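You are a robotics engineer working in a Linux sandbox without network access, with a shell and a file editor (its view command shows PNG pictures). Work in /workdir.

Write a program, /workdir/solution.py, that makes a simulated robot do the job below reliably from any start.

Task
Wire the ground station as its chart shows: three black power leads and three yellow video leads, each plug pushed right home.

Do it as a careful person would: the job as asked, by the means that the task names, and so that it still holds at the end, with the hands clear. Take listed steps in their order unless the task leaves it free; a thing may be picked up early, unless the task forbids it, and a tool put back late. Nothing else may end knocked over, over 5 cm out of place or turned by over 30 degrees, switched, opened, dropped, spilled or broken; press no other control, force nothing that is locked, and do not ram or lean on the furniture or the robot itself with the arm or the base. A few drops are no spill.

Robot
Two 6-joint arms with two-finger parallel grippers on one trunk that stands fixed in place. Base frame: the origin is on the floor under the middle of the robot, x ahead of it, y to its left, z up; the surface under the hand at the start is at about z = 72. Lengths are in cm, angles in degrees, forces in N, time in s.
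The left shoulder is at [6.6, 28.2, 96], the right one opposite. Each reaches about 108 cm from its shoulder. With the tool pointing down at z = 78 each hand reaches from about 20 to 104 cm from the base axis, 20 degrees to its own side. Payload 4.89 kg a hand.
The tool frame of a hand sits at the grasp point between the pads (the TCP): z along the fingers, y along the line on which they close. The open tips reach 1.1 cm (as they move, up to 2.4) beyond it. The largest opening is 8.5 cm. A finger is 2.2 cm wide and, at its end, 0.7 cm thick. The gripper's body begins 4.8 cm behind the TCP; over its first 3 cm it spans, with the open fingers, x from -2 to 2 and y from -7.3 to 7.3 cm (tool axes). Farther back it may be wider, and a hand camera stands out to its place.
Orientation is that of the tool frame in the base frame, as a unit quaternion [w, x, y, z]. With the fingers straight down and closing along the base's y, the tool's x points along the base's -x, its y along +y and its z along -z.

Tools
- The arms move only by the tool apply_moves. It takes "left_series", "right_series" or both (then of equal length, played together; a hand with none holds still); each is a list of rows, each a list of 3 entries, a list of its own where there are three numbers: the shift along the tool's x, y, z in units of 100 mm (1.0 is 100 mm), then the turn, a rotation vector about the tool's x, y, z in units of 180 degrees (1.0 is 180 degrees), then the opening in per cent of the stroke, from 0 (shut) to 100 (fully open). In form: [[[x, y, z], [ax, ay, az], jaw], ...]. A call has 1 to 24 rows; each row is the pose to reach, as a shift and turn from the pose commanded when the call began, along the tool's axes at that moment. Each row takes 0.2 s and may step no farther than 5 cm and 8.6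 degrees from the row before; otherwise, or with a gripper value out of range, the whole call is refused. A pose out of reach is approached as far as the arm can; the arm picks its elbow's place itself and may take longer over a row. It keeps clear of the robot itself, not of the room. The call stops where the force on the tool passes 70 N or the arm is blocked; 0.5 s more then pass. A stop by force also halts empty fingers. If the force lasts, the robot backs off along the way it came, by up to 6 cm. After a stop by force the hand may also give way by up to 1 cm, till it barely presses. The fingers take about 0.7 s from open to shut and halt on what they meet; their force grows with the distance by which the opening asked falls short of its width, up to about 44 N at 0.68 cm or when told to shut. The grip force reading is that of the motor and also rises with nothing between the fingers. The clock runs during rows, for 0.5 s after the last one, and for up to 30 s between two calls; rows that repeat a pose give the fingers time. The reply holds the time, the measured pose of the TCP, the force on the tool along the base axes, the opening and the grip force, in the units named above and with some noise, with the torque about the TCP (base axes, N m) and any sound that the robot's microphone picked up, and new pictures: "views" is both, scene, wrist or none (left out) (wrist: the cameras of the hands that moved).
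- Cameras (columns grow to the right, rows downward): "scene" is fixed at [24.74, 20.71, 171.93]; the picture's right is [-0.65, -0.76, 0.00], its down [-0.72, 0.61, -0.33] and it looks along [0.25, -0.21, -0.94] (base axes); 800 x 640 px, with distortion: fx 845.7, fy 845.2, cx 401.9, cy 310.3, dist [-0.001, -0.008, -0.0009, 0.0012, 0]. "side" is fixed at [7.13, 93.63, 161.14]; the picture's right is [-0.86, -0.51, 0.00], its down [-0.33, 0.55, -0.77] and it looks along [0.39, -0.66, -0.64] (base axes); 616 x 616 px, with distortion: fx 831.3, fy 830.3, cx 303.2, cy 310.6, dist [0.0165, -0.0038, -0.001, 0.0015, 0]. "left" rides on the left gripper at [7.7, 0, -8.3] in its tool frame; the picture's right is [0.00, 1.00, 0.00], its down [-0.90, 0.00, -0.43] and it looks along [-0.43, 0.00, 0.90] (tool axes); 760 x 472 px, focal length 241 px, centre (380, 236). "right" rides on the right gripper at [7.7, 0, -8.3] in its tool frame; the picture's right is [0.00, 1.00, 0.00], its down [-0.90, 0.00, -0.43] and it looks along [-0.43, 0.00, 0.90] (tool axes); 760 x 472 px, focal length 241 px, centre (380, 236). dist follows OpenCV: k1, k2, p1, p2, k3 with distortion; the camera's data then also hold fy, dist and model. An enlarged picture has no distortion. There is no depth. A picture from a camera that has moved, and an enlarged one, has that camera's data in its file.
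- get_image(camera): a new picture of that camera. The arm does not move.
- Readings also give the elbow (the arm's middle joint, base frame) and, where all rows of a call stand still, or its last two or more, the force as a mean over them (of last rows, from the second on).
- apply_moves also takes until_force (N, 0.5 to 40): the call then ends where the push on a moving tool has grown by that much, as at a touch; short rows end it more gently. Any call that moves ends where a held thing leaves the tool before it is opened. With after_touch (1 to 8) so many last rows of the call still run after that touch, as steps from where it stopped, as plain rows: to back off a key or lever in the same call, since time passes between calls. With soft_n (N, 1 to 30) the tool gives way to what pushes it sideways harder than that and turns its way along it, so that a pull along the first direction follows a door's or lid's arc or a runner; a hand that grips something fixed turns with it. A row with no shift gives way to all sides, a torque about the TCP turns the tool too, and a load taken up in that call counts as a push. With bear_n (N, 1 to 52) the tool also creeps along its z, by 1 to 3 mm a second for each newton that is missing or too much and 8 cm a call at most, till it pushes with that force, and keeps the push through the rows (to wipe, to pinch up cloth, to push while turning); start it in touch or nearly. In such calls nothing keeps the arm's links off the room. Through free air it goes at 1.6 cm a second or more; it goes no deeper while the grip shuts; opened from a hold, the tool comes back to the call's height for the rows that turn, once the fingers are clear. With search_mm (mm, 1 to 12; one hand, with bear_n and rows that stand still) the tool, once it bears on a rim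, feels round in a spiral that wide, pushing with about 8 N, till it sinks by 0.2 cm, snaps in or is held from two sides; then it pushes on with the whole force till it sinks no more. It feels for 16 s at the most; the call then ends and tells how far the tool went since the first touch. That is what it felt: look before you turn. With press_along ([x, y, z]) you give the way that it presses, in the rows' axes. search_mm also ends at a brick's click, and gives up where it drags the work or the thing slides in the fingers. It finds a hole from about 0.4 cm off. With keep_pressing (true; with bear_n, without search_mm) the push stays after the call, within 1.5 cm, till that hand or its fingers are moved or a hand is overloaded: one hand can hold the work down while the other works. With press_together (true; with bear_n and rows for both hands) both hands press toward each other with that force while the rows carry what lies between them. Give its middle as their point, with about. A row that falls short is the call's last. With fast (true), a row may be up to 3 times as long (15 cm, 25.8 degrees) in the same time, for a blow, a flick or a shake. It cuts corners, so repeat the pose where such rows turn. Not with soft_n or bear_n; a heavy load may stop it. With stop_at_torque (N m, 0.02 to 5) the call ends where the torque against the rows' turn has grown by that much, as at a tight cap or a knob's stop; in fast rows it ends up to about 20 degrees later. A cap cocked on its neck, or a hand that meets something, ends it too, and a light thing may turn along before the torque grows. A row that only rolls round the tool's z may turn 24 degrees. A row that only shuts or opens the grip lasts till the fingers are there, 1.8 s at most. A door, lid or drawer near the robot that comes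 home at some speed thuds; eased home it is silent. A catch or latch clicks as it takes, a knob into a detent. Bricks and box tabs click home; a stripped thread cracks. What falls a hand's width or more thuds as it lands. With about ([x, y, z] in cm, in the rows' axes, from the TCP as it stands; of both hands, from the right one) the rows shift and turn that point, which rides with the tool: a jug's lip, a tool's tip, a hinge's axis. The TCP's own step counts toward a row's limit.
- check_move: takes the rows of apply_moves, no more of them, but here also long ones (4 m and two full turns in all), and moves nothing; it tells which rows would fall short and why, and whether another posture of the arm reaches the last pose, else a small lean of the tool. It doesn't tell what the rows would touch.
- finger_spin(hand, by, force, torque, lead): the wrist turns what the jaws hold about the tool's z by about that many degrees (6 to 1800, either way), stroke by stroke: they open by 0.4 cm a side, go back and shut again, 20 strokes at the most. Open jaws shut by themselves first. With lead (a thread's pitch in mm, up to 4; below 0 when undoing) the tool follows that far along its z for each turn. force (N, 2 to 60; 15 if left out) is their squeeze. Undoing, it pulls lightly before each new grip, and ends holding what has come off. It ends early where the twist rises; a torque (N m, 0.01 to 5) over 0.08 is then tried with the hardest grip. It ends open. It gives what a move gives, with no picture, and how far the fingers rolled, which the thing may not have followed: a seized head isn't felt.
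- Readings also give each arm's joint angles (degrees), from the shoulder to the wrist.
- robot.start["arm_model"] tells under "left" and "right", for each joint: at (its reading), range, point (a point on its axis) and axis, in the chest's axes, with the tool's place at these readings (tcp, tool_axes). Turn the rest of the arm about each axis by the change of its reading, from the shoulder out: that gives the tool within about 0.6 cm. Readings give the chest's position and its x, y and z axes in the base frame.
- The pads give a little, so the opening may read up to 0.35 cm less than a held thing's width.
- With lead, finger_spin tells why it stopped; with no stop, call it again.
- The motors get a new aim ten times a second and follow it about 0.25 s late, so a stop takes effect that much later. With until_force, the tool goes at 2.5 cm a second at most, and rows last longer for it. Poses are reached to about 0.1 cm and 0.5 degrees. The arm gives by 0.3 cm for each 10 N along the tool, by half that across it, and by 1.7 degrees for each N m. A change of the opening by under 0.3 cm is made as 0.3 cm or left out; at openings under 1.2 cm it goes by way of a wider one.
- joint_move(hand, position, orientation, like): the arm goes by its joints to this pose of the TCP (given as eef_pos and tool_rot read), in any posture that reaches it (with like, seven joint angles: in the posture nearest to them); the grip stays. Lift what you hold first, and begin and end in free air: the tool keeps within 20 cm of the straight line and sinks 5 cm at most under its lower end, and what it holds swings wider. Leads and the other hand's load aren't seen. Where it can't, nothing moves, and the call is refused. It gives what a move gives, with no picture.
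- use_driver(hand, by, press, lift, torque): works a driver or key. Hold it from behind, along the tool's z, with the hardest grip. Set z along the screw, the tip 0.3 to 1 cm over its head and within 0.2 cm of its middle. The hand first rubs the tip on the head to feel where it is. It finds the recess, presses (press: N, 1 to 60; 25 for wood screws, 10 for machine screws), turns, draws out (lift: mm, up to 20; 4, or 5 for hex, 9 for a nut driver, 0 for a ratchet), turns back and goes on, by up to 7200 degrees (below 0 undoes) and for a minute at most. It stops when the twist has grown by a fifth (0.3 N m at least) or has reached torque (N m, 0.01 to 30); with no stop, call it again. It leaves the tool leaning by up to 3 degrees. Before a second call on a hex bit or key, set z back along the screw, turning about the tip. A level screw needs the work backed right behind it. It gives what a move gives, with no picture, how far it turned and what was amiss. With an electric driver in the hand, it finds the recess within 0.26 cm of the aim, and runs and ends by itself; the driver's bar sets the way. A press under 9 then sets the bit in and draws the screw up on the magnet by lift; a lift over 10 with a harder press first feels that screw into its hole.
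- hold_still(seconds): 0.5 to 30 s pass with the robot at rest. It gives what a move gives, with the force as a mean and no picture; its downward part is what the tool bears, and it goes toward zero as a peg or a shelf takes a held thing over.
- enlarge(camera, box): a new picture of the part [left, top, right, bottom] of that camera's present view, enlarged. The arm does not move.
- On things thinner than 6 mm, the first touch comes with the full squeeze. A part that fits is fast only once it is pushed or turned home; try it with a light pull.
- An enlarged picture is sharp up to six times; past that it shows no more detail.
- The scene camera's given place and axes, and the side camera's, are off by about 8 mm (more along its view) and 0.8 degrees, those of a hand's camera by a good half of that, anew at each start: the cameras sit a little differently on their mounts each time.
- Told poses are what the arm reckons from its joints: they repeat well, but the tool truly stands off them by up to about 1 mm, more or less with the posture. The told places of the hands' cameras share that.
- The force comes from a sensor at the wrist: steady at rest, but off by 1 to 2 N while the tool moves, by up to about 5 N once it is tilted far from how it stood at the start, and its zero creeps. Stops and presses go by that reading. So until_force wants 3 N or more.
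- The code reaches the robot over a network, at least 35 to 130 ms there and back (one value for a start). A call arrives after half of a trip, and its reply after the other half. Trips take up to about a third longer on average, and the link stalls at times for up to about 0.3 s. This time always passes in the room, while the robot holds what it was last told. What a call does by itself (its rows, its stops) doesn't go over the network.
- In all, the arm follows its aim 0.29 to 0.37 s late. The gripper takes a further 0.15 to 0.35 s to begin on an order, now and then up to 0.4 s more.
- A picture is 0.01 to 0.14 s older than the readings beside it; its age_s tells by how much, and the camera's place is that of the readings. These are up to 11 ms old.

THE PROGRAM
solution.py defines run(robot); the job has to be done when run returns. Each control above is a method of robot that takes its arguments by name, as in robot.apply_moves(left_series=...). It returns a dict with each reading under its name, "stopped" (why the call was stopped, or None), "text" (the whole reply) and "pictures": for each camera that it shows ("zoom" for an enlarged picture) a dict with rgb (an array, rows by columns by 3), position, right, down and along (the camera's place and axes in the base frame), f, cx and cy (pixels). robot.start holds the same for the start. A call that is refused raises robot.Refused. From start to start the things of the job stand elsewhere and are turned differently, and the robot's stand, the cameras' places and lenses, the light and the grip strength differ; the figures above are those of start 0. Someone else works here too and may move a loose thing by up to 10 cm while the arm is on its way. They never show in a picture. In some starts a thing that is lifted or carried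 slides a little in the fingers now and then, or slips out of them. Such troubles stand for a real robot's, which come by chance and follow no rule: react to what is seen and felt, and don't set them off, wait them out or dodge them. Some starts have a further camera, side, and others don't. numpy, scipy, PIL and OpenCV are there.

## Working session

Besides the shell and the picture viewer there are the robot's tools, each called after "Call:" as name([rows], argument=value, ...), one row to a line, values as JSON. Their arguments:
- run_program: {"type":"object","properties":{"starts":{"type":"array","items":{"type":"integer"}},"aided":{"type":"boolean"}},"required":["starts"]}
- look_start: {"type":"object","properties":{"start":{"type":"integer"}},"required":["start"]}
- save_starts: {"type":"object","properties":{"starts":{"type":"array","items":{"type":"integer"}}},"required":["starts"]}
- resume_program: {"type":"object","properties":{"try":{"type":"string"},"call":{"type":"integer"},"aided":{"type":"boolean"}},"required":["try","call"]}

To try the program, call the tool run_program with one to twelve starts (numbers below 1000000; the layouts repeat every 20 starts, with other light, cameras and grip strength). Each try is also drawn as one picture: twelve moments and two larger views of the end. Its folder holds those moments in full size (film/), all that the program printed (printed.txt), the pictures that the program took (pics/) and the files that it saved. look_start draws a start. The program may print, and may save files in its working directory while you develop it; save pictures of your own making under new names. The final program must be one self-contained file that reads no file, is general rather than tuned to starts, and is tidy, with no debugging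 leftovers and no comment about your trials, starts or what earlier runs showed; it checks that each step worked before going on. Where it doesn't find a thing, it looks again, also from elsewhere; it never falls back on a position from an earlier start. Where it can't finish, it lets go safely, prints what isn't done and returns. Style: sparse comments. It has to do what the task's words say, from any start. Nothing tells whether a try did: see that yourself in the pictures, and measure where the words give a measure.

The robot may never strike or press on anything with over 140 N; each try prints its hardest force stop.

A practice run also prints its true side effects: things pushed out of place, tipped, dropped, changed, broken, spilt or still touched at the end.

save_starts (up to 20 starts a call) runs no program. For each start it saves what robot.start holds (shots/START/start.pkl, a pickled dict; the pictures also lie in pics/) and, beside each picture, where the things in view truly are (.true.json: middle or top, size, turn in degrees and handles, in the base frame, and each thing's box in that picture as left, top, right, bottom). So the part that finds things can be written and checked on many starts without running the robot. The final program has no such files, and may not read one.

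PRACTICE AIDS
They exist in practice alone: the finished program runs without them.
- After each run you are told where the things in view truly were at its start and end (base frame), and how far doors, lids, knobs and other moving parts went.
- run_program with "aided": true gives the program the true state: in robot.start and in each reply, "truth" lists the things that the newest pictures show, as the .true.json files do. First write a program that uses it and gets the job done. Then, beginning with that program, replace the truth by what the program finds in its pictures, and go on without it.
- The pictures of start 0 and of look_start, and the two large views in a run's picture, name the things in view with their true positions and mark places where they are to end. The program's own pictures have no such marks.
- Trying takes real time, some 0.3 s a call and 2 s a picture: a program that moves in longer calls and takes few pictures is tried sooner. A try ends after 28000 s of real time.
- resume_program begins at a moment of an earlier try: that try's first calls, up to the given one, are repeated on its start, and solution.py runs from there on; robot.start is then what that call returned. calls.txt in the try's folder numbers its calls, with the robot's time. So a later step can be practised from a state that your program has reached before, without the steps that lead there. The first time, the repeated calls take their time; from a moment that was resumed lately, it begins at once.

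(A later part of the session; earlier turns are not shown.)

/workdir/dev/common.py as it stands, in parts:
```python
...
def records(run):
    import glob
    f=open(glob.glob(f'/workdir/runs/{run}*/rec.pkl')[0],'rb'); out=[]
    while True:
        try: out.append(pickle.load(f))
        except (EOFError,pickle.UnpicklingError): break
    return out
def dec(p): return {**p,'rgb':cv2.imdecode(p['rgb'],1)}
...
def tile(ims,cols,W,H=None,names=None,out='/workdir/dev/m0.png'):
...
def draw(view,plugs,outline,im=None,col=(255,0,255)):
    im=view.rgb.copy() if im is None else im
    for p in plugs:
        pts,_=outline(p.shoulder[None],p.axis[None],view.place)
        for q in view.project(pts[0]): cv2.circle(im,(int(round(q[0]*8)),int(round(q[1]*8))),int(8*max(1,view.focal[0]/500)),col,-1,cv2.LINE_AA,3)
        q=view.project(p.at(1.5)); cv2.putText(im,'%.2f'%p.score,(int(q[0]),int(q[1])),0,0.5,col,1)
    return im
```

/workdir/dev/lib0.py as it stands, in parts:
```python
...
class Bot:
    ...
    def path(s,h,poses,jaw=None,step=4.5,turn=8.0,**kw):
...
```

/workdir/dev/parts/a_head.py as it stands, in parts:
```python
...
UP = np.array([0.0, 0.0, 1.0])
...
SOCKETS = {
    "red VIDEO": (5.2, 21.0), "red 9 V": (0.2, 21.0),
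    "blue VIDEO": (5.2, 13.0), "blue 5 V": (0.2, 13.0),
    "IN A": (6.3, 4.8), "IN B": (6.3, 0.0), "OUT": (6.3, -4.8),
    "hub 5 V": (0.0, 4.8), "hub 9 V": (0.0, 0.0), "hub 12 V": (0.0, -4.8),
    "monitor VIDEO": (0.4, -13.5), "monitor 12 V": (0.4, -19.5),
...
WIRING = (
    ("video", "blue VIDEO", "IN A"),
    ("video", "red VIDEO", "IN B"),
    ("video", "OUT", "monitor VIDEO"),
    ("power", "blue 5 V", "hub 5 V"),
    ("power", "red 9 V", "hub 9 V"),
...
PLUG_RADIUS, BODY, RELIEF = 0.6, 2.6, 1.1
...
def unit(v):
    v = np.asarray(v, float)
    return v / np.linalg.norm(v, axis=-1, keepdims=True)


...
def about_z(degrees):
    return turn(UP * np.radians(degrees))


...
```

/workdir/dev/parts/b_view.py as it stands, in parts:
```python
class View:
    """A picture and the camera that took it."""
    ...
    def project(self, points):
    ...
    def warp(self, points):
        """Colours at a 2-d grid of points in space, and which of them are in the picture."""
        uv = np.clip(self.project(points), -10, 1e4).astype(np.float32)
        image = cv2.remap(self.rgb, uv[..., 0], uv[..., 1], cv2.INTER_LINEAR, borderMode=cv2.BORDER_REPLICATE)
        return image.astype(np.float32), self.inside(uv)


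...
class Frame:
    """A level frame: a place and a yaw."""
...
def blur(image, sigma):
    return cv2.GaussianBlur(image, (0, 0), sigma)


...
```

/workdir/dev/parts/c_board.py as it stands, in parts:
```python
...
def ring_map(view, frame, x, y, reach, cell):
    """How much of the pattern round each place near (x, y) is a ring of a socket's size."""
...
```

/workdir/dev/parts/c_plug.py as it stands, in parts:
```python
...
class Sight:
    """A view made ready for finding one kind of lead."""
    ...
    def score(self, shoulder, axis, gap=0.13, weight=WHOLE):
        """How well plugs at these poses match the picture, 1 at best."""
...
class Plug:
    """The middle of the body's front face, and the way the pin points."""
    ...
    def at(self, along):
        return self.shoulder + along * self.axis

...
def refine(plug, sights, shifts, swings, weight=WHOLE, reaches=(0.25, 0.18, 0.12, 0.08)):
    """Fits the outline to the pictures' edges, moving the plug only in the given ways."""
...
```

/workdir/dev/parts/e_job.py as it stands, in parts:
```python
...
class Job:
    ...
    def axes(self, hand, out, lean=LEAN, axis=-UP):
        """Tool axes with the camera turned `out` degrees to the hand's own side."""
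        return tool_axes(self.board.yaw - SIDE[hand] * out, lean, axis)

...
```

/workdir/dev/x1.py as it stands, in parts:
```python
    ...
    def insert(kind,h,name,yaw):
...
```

View /workdir/dev/m0.png

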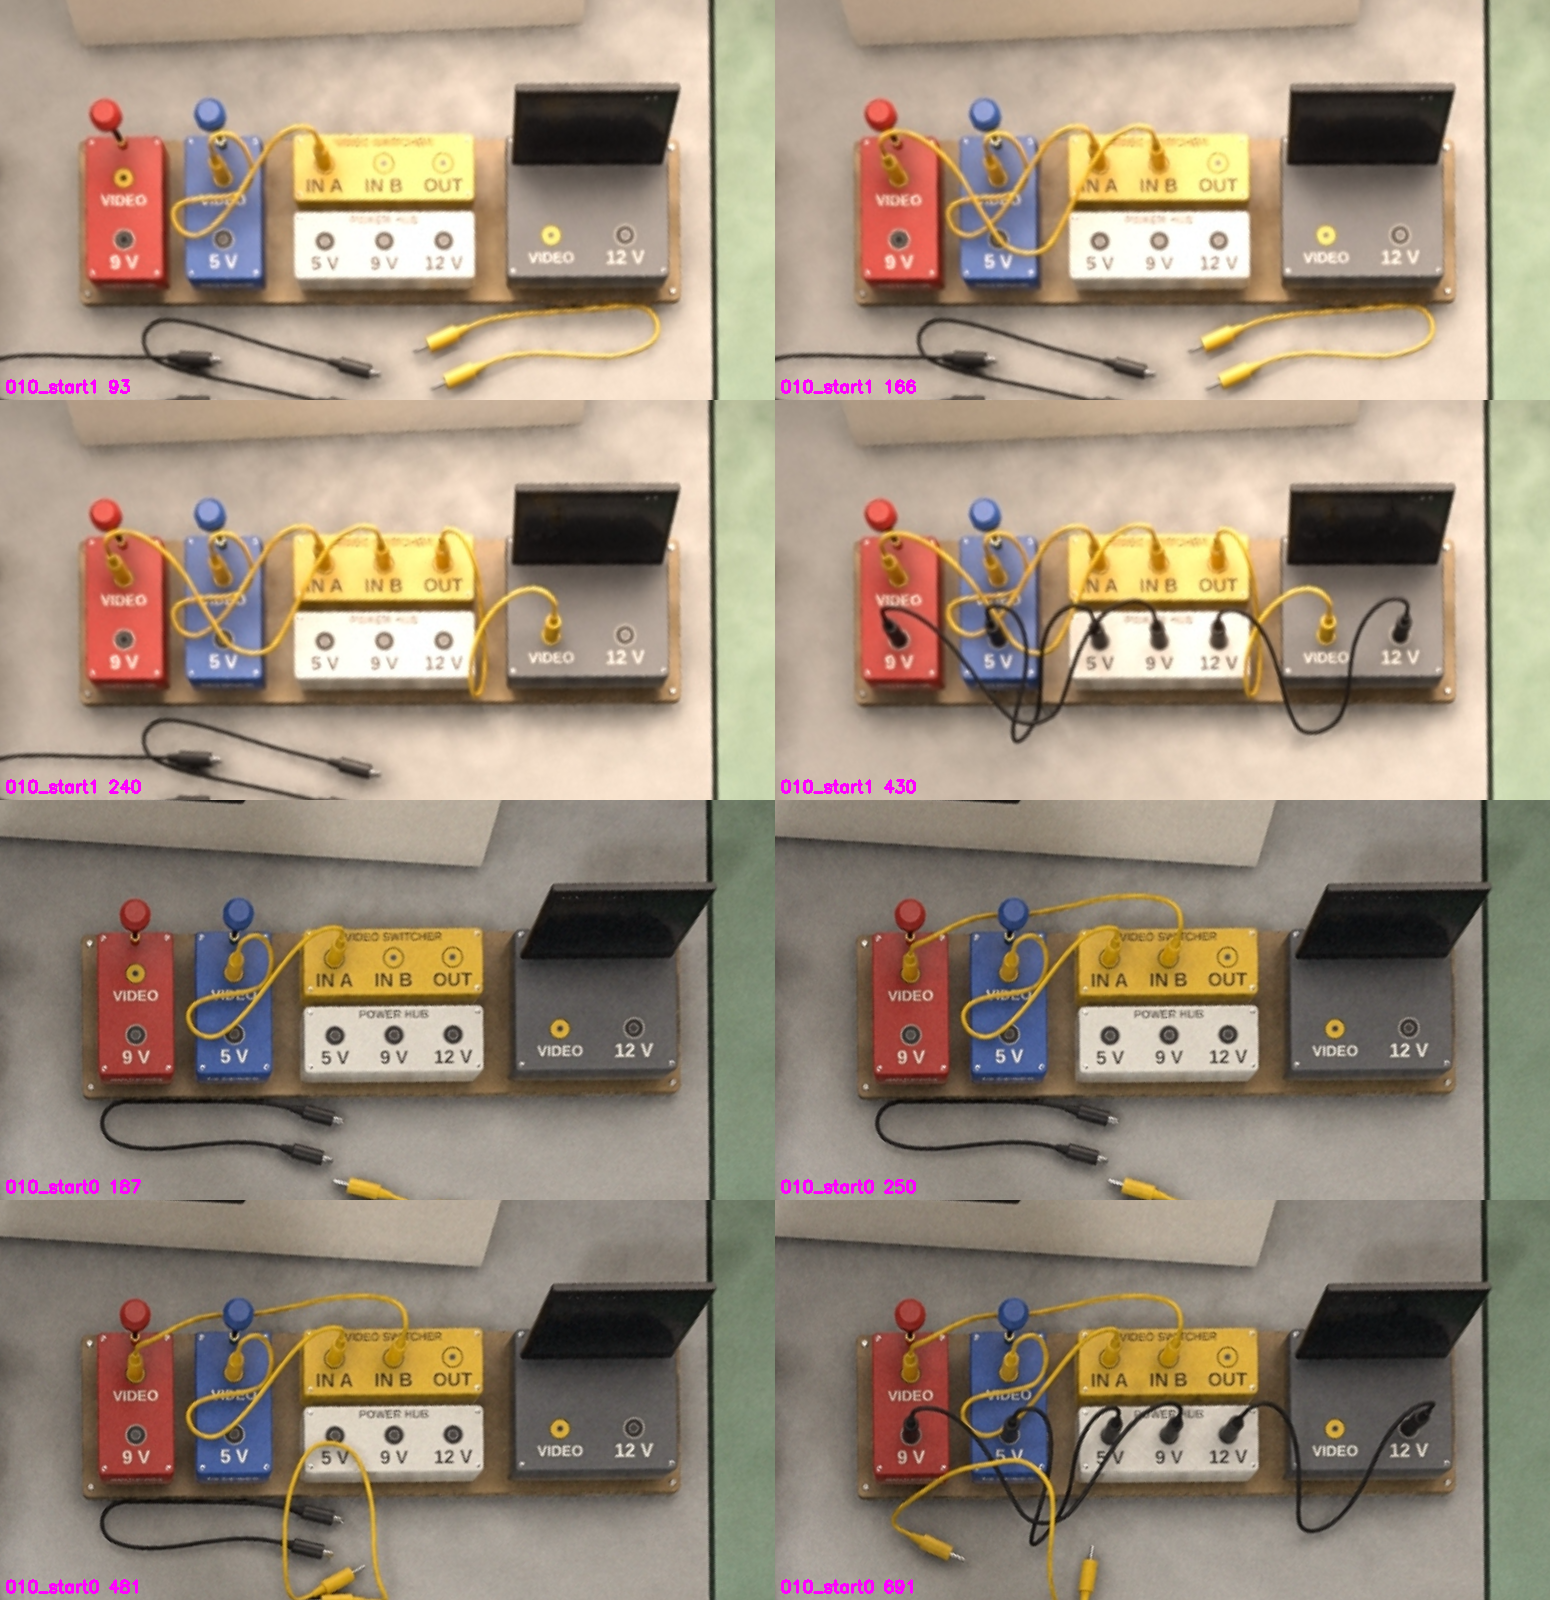

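```bash
cd /workdir && cat > dev/t8.py <<'EOF'
import sys,time; sys.path.insert(0,'dev')
from common import *
exec(''.join(open('dev/parts/'+f).read() for f in('a_head.py','b_view.py','c_board.py','c_plug.py','d_arms.py')))
ims=[];names=[]
KIND={n:k for k,a,b in WIRING for n in (a,b)}
for run in sys.argv[1:]:
    R=records(run); cal=[r[3] for r in R if r[2]=='note:cal'][-1]
    for i,(n,tag,name,kw,r) in enumerate(R):
        if name=='enlarge' and tag in('seat','inspect'):
            h=kw['camera']; v=View(dec(r['pictures']['zoom']),cal['mount'][h]); B=Frame(*cal['boards'][h])
            prev=[q for q in R[:i] if q[2]=='apply_moves'][-1][4]
            c=v.project(np.array([B.at(*p,2) for p in SOCKETS.values()])); nm=list(SOCKETS)[np.argmin(np.linalg.norm(c-[380,236],axis=1))]
            S=B.at(*SOCKETS[nm])
            if prev[h+'_gripper_width']<2:
                m=ring_map(v,B,*SOCKETS[nm],0.3,0.04); print(run,n,nm,'ring %.2f'%m.max()); continue
            s=Sight(v,KIND[nm]); g=np.arange(-0.4,1.4,0.05)
            sc=s.score(S+g[:,None]*UP,-UP,0.1)
            p=refine(Plug(S+g[np.argmax(sc)]*UP,-UP),[s],[UP,v.axes[:,0]],[],reaches=(0.12,0.08))
            print(run,n,nm,'best %.2f %.2f'%(g[np.argmax(sc)],sc.max()),'ref',(p.shoulder-S).round(2),round(p.score,2),' '.join('%d'%(x*10) for x in sc))
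            im=draw(v,[p],outline); u=v.project(S+UP*1.5).astype(int)
            ims.append(im[max(0,u[1]-110):u[1]+110,max(0,u[0]-110):u[0]+110]); names.append(f'{n}')
tile(ims,6,300,300,names=names)
EOF
python dev/t8.py 010_start0 010_start1
```

```text
010_start0 75 IN A ring 0.51
010_start0 80 IN A ring 0.51
010_start0 85 IN A ring 0.52
010_start0 169 IN A ring 0.51
010_start0 174 IN A best -0.10 0.77 ref [-0.    0.01 -0.1 ] 0.77 5 4 4 4 5 6 7 7 6 6 5 5 4 3 3 2 2 2 2 2 2 2 2 2 2 2 2 2 2 2 2 2 2 2 2 2
010_start0 179 blue VIDEO ring 0.73
010_start0 184 blue VIDEO best -0.40 0.78 ref [-0.01 -0.03 -0.35] 0.81 7 7 7 7 6 5 5 5 5 4 4 4 4 3 3 3 3 3 3 3 3 3 3 3 3 3 3 3 3 3 3 3 3 3 2 3
010_start0 233 IN B ring 0.52
010_start0 238 IN B best -0.05 0.80 ref [-0.    0.02 -0.1 ] 0.76 4 4 4 3 4 6 7 8 6 5 4 5 4 3 2 2 2 2 2 2 2 2 2 2 2 2 2 2 2 2 2 2 2 2 2 2
010_start0 243 red VIDEO ring 0.63
010_start0 248 red VIDEO best -0.05 0.87 ref [ 0.    0.01 -0.13] 0.87 4 4 5 8 8 8 8 8 7 5 5 5 4 3 3 3 3 3 2 3 3 3 3 3 3 3 3 3 3 3 3 3 3 2 2 2
010_start0 537 hub 5 V ring 0.41
010_start0 542 hub 5 V best -0.00 0.69 ref [-0.    0.01 -0.01] 0.78 5 5 5 5 6 6 6 6 6 6 6 6 6 5 3 2 2 2 2 3 3 3 3 2 2 2 2 2 3 2 2 2 2 2 2 2
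010_start0 547 blue 5 V ring 0.59
010_start0 552 blue 5 V best -0.10 0.93 ref [-0.   -0.   -0.11] 0.95 5 5 5 5 8 9 9 8 7 7 4 5 5 5 5 4 4 3 3 3 3 2 2 2 2 2 2 2 3 3 3 3 3 3 2 2
010_start0 601 hub 9 V ring 0.80
010_start0 606 hub 9 V best -0.15 0.80 ref [-0.    0.02 -0.15] 0.81 5 5 6 7 7 7 7 7 6 4 4 4 4 3 3 3 3 3 3 3 3 3 3 2 2 2 2 2 2 2 2 1 1 2 2 2
010_start0 611 red 9 V ring 0.64
010_start0 616 red 9 V best -0.10 0.81 ref [ 0.    0.01 -0.07] 0.77 5 5 5 5 5 7 8 7 7 7 6 5 4 4 4 2 2 2 2 2 2 2 2 2 3 3 3 3 3 3 3 3 2 2 2 2
010_start0 674 hub 12 V ring 0.81
010_start0 679 hub 12 V best -0.15 0.81 ref [-0.   -0.02 -0.11] 0.81 5 5 5 5 7 8 7 7 7 7 5 4 4 4 3 3 3 3 3 3 3 3 3 3 3 3 3 3 3 3 3 2 2 2 2 2
010_start0 684 monitor 12 V ring 0.55
010_start0 689 monitor 12 V best -0.05 0.49 ref [-0.    0.01 -0.11] 0.49 3 3 3 2 4 4 4 4 4 4 4 3 3 3 3 2 2 2 2 2 2 2 1 2 1 1 1 1 1 1 1 1 1 1 1 1
010_start1 75 IN A ring 0.51
010_start1 80 IN A best -0.05 0.70 ref [-0.01  0.03 -0.02] 0.71 5 4 4 4 4 5 6 7 6 5 5 5 4 4 3 3 2 2 2 2 2 2 2 2 2 2 2 2 2 2 2 2 2 2 2 2
010_start1 85 blue VIDEO ring 0.31
010_start1 90 blue VIDEO best -0.35 0.72 ref [ 0.    0.02 -0.4 ] 0.72 6 7 7 6 5 4 5 4 4 4 3 4 3 3 4 4 4 3 3 2 3 3 3 2 2 2 2 2 2 2 2 2 2 2 2 2
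010_start1 149 IN B ring 0.51
010_start1 154 IN B best -0.10 0.64 ref [-0.    0.02 -0.1 ] 0.65 5 4 4 4 5 5 6 6 6 5 5 5 4 3 3 2 2 2 2 2 2 2 2 2 2 2 2 2 2 2 2 2 2 2 2 2
010_start1 159 red VIDEO ring 0.60
010_start1 164 red VIDEO best -0.10 0.86 ref [ 0.01  0.03 -0.15] 0.87 4 5 7 7 7 8 8 8 5 5 5 4 4 4 4 4 3 3 2 2 2 2 2 2 2 2 2 2 2 2 2 2 2 2 2 2
010_start1 222 OUT ring 0.51
010_start1 227 OUT best -0.15 0.60 ref [ 0.    0.   -0.15] 0.58 5 5 5 5 5 5 5 5 4 4 4 3 3 3 2 2 2 2 2 2 2 2 2 2 2 2 2 2 2 2 2 2 2 2 2 2
010_start1 232 monitor VIDEO ring 0.63
010_start1 237 monitor VIDEO best -0.25 0.87 ref [ 0.   -0.   -0.16] 0.81 5 5 7 8 7 8 8 7 6 6 5 4 3 3 3 3 3 2 2 2 3 3 3 3 3 3 3 3 3 3 3 3 2 2 2 2
010_start1 286 hub 5 V ring 0.80
010_start1 291 hub 5 V best -0.15 0.72 ref [-0.    0.01 -0.15] 0.77 5 5 6 6 6 7 6 6 6 4 3 4 3 3 2 2 2 2 2 2 2 2 2 2 2 2 1 2 2 2 2 2 2 2 2 2
010_start1 296 blue 5 V ring 0.22
010_start1 301 blue 5 V best -0.05 0.72 ref [ 0.01  0.05 -0.11] 0.75 5 5 5 6 6 6 7 7 5 4 4 4 4 2 2 2 2 2 1 2 2 2 2 2 2 1 1 1 1 2 2 2 2 2 2 2
010_start1 350 hub 9 V ring 0.80
010_start1 355 hub 9 V best -0.10 0.72 ref [-0.    0.01 -0.11] 0.78 4 5 5 5 6 7 7 6 6 5 4 4 4 3 3 2 2 2 2 2 2 2 2 2 2 2 1 1 2 2 2 1 1 1 1 1
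010_start1 360 red 9 V ring 0.60
010_start1 365 red 9 V best -0.00 0.75 ref [ 0.01  0.03 -0.12] 0.79 5 5 5 6 6 7 7 7 7 6 5 5 4 3 2 2 2 2 2 2 2 2 2 2 2 2 2 2 2 2 3 1 1 2 2 2
010_start1 413 hub 12 V ring 0.79
010_start1 418 hub 12 V best -0.20 0.76 ref [ 0.01  0.03 -0.17] 0.79 5 5 5 7 7 7 7 7 6 5 4 3 3 3 2 2 2 2 2 2 2 2 2 2 2 2 2 2 2 2 1 1 2 2 2 1
010_start1 423 monitor 12 V ring 0.58
010_start1 428 monitor 12 V best -0.10 0.50 ref [ 0.   -0.   -0.13] 0.5 3 3 2 2 4 4 4 4 4 4 4 4 3 2 2 2 2 2 2 2 2 2 2 2 2 2 2 2 2 2 2 2 2 1 2 2
```

View /workdir/dev/m0.png

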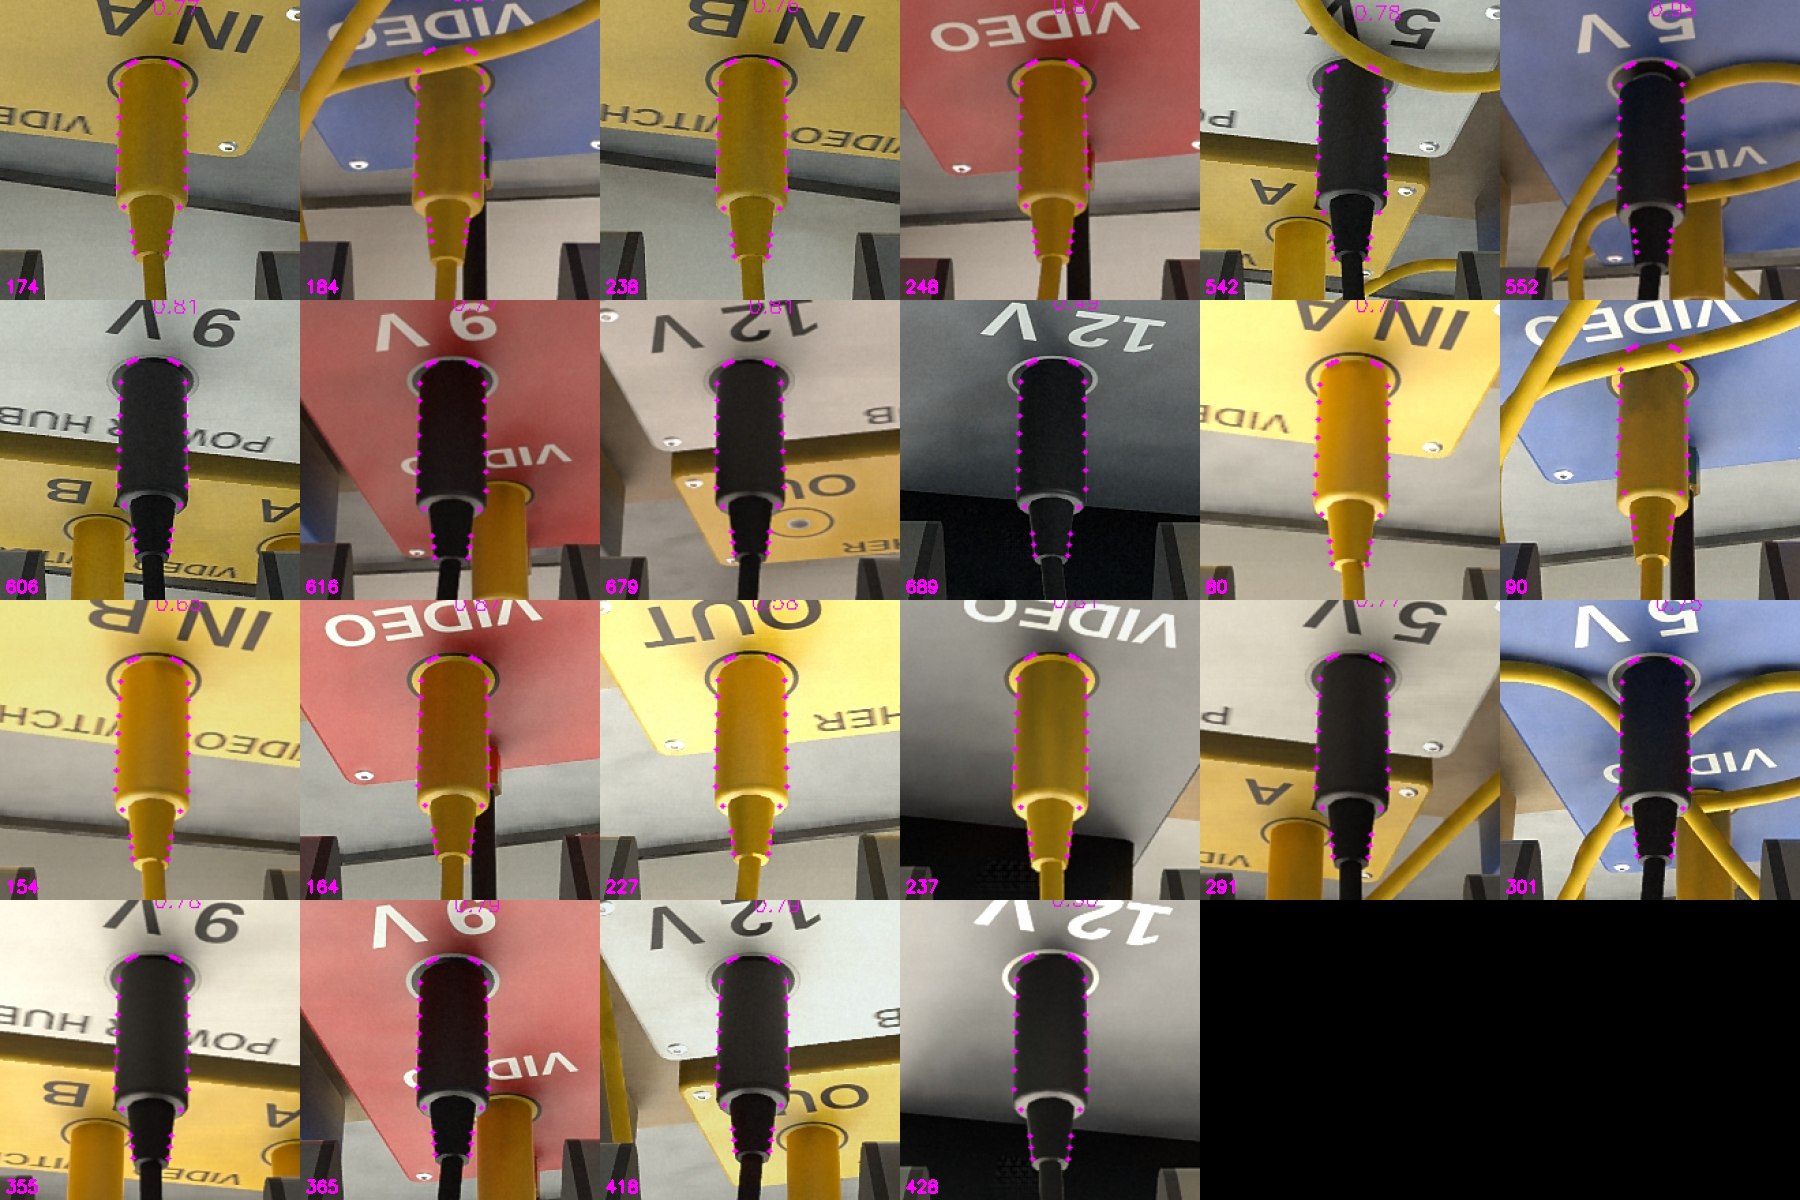

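```bash
cd /workdir && cat > dev/t8.py <<'EOF'
import sys,time; sys.path.insert(0,'dev')
from common import *
exec(''.join(open('dev/parts/'+f).read() for f in('a_head.py','b_view.py','c_board.py','c_plug.py','d_arms.py')))
def standing_gap(view, socket):
    toward = unit((view.place - socket) * [1, 1, 0])
    rim = np.array([about_z(a) @ toward for a in range(-40, 41, 5)]) * 0.56
    gaps = np.arange(-0.6, 1.5, 0.02)
    image, _ = view.warp(socket + (BODY + gaps)[:, None, None] * UP + rim)
    light = blur(np.log(image.mean(-1) + 12), 1.5)
    step = np.median(light[8:] - light[:-8], 1)
    return gaps[4:-4], step
ims=[];names=[]
for run in sys.argv[1:]:
    R=records(run); cal=[r[3] for r in R if r[2]=='note:cal'][-1]
    for i,(n,tag,name,kw,r) in enumerate(R):
        if name=='enlarge' and tag in('seat','inspect'):
            h=kw['camera']; v=View(dec(r['pictures']['zoom']),cal['mount'][h]); B=Frame(*cal['boards'][h])
            prev=[q for q in R[:i] if q[2]=='apply_moves'][-1][4]
            c=v.project(np.array([B.at(*p,2) for p in SOCKETS.values()])); nm=list(SOCKETS)[np.argmin(np.linalg.norm(c-[380,236],axis=1))]
            S=B.at(*SOCKETS[nm])
            if prev[h+'_gripper_width']<2: continue
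            g,st=standing_gap(v,S)
            pk=[k for k in range(1,len(g)-1) if st[k]>=st[k-1] and st[k]>st[k+1] and st[k]>0.04]
            print(run,n,nm,[(round(g[k],2).item(),round(st[k].item(),2)) for k in pk])
EOF
python dev/t8.py 010_start0 010_start1
```

```text
010_start0 174 IN A [(-0.04, 0.23), (0.74, 0.04), (1.12, 0.17), (1.16, 0.18), (1.32, 0.06)]
010_start0 184 blue VIDEO [(-0.02, 0.4), (1.1, 0.28)]
010_start0 238 IN B [(-0.06, 0.22), (0.8, 0.05), (1.12, 0.16), (1.16, 0.15), (1.26, 0.06)]
010_start0 248 red VIDEO [(-0.02, 0.37), (1.1, 0.16), (1.14, 0.13)]
010_start0 542 hub 5 V [(-0.06, 0.56), (0.24, 0.08), (0.38, 0.07), (0.72, 0.1), (0.86, 0.11), (1.08, 0.34), (1.16, 0.33), (1.26, 0.22), (1.3, 0.21), (1.36, 0.13)]
010_start0 552 blue 5 V [(0.18, 0.7), (0.52, 0.05), (0.58, 0.05), (1.16, 0.08), (1.32, 0.43)]
010_start0 606 hub 9 V [(-0.04, 0.54), (0.24, 0.06), (0.46, 0.04), (0.52, 0.06), (0.8, 0.08), (0.92, 0.08), (1.1, 0.41), (1.36, 0.11)]
010_start0 616 red 9 V [(-0.02, 0.82), (0.46, 0.06), (0.94, 0.1), (1.08, 0.45), (1.34, 0.53)]
010_start0 679 hub 12 V [(-0.04, 0.65), (0.28, 0.06), (0.46, 0.05), (0.54, 0.05), (0.6, 0.07), (0.66, 0.08), (0.8, 0.11), (0.86, 0.1), (0.94, 0.12), (1.1, 0.42), (1.14, 0.31), (1.32, 0.05)]
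010_start0 689 monitor 12 V [(-0.08, 0.95), (0.22, 0.04), (0.3, 0.08), (1.02, 0.37)]
010_start1 80 IN A [(-0.02, 0.49), (1.14, 0.24)]
010_start1 90 blue VIDEO [(-0.02, 0.64), (1.12, 0.48)]
010_start1 154 IN B [(-0.02, 0.54), (0.84, 0.05), (1.1, 0.24)]
010_start1 164 red VIDEO [(-0.06, 0.61), (1.1, 0.44)]
010_start1 227 OUT [(-0.06, 0.58), (1.06, 0.32), (1.12, 0.25)]
010_start1 237 monitor VIDEO [(-0.02, 0.61), (1.12, 0.15)]
010_start1 291 hub 5 V [(-0.04, 0.88), (0.26, 0.08), (0.52, 0.04), (0.62, 0.05), (0.72, 0.05), (0.88, 0.13), (0.96, 0.09), (1.1, 0.39), (1.32, 0.18)]
010_start1 301 blue 5 V [(-0.04, 1.05), (0.24, 0.05), (0.32, 0.06), (0.76, 0.09), (0.82, 0.08), (1.1, 0.58), (1.34, 0.12)]
010_start1 355 hub 9 V [(-0.02, 0.81), (0.28, 0.16), (0.54, 0.04), (0.66, 0.06), (0.8, 0.09), (0.9, 0.12), (1.0, 0.14), (1.1, 0.45), (1.14, 0.4), (1.34, 0.17)]
010_start1 365 red 9 V [(-0.04, 0.99), (0.3, 0.08), (0.42, 0.05), (0.46, 0.06), (0.52, 0.06), (0.84, 0.13), (0.96, 0.1), (1.1, 0.51), (1.32, 0.09), (1.36, 0.1)]
010_start1 418 hub 12 V [(-0.06, 0.92), (0.24, 0.12), (0.6, 0.08), (0.82, 0.08), (0.92, 0.09), (1.06, 0.5), (1.1, 0.5), (1.16, 0.38), (1.28, 0.23), (1.32, 0.2)]
010_start1 428 monitor 12 V [(-0.06, 1.19), (0.24, 0.06), (1.06, 0.5)]
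```

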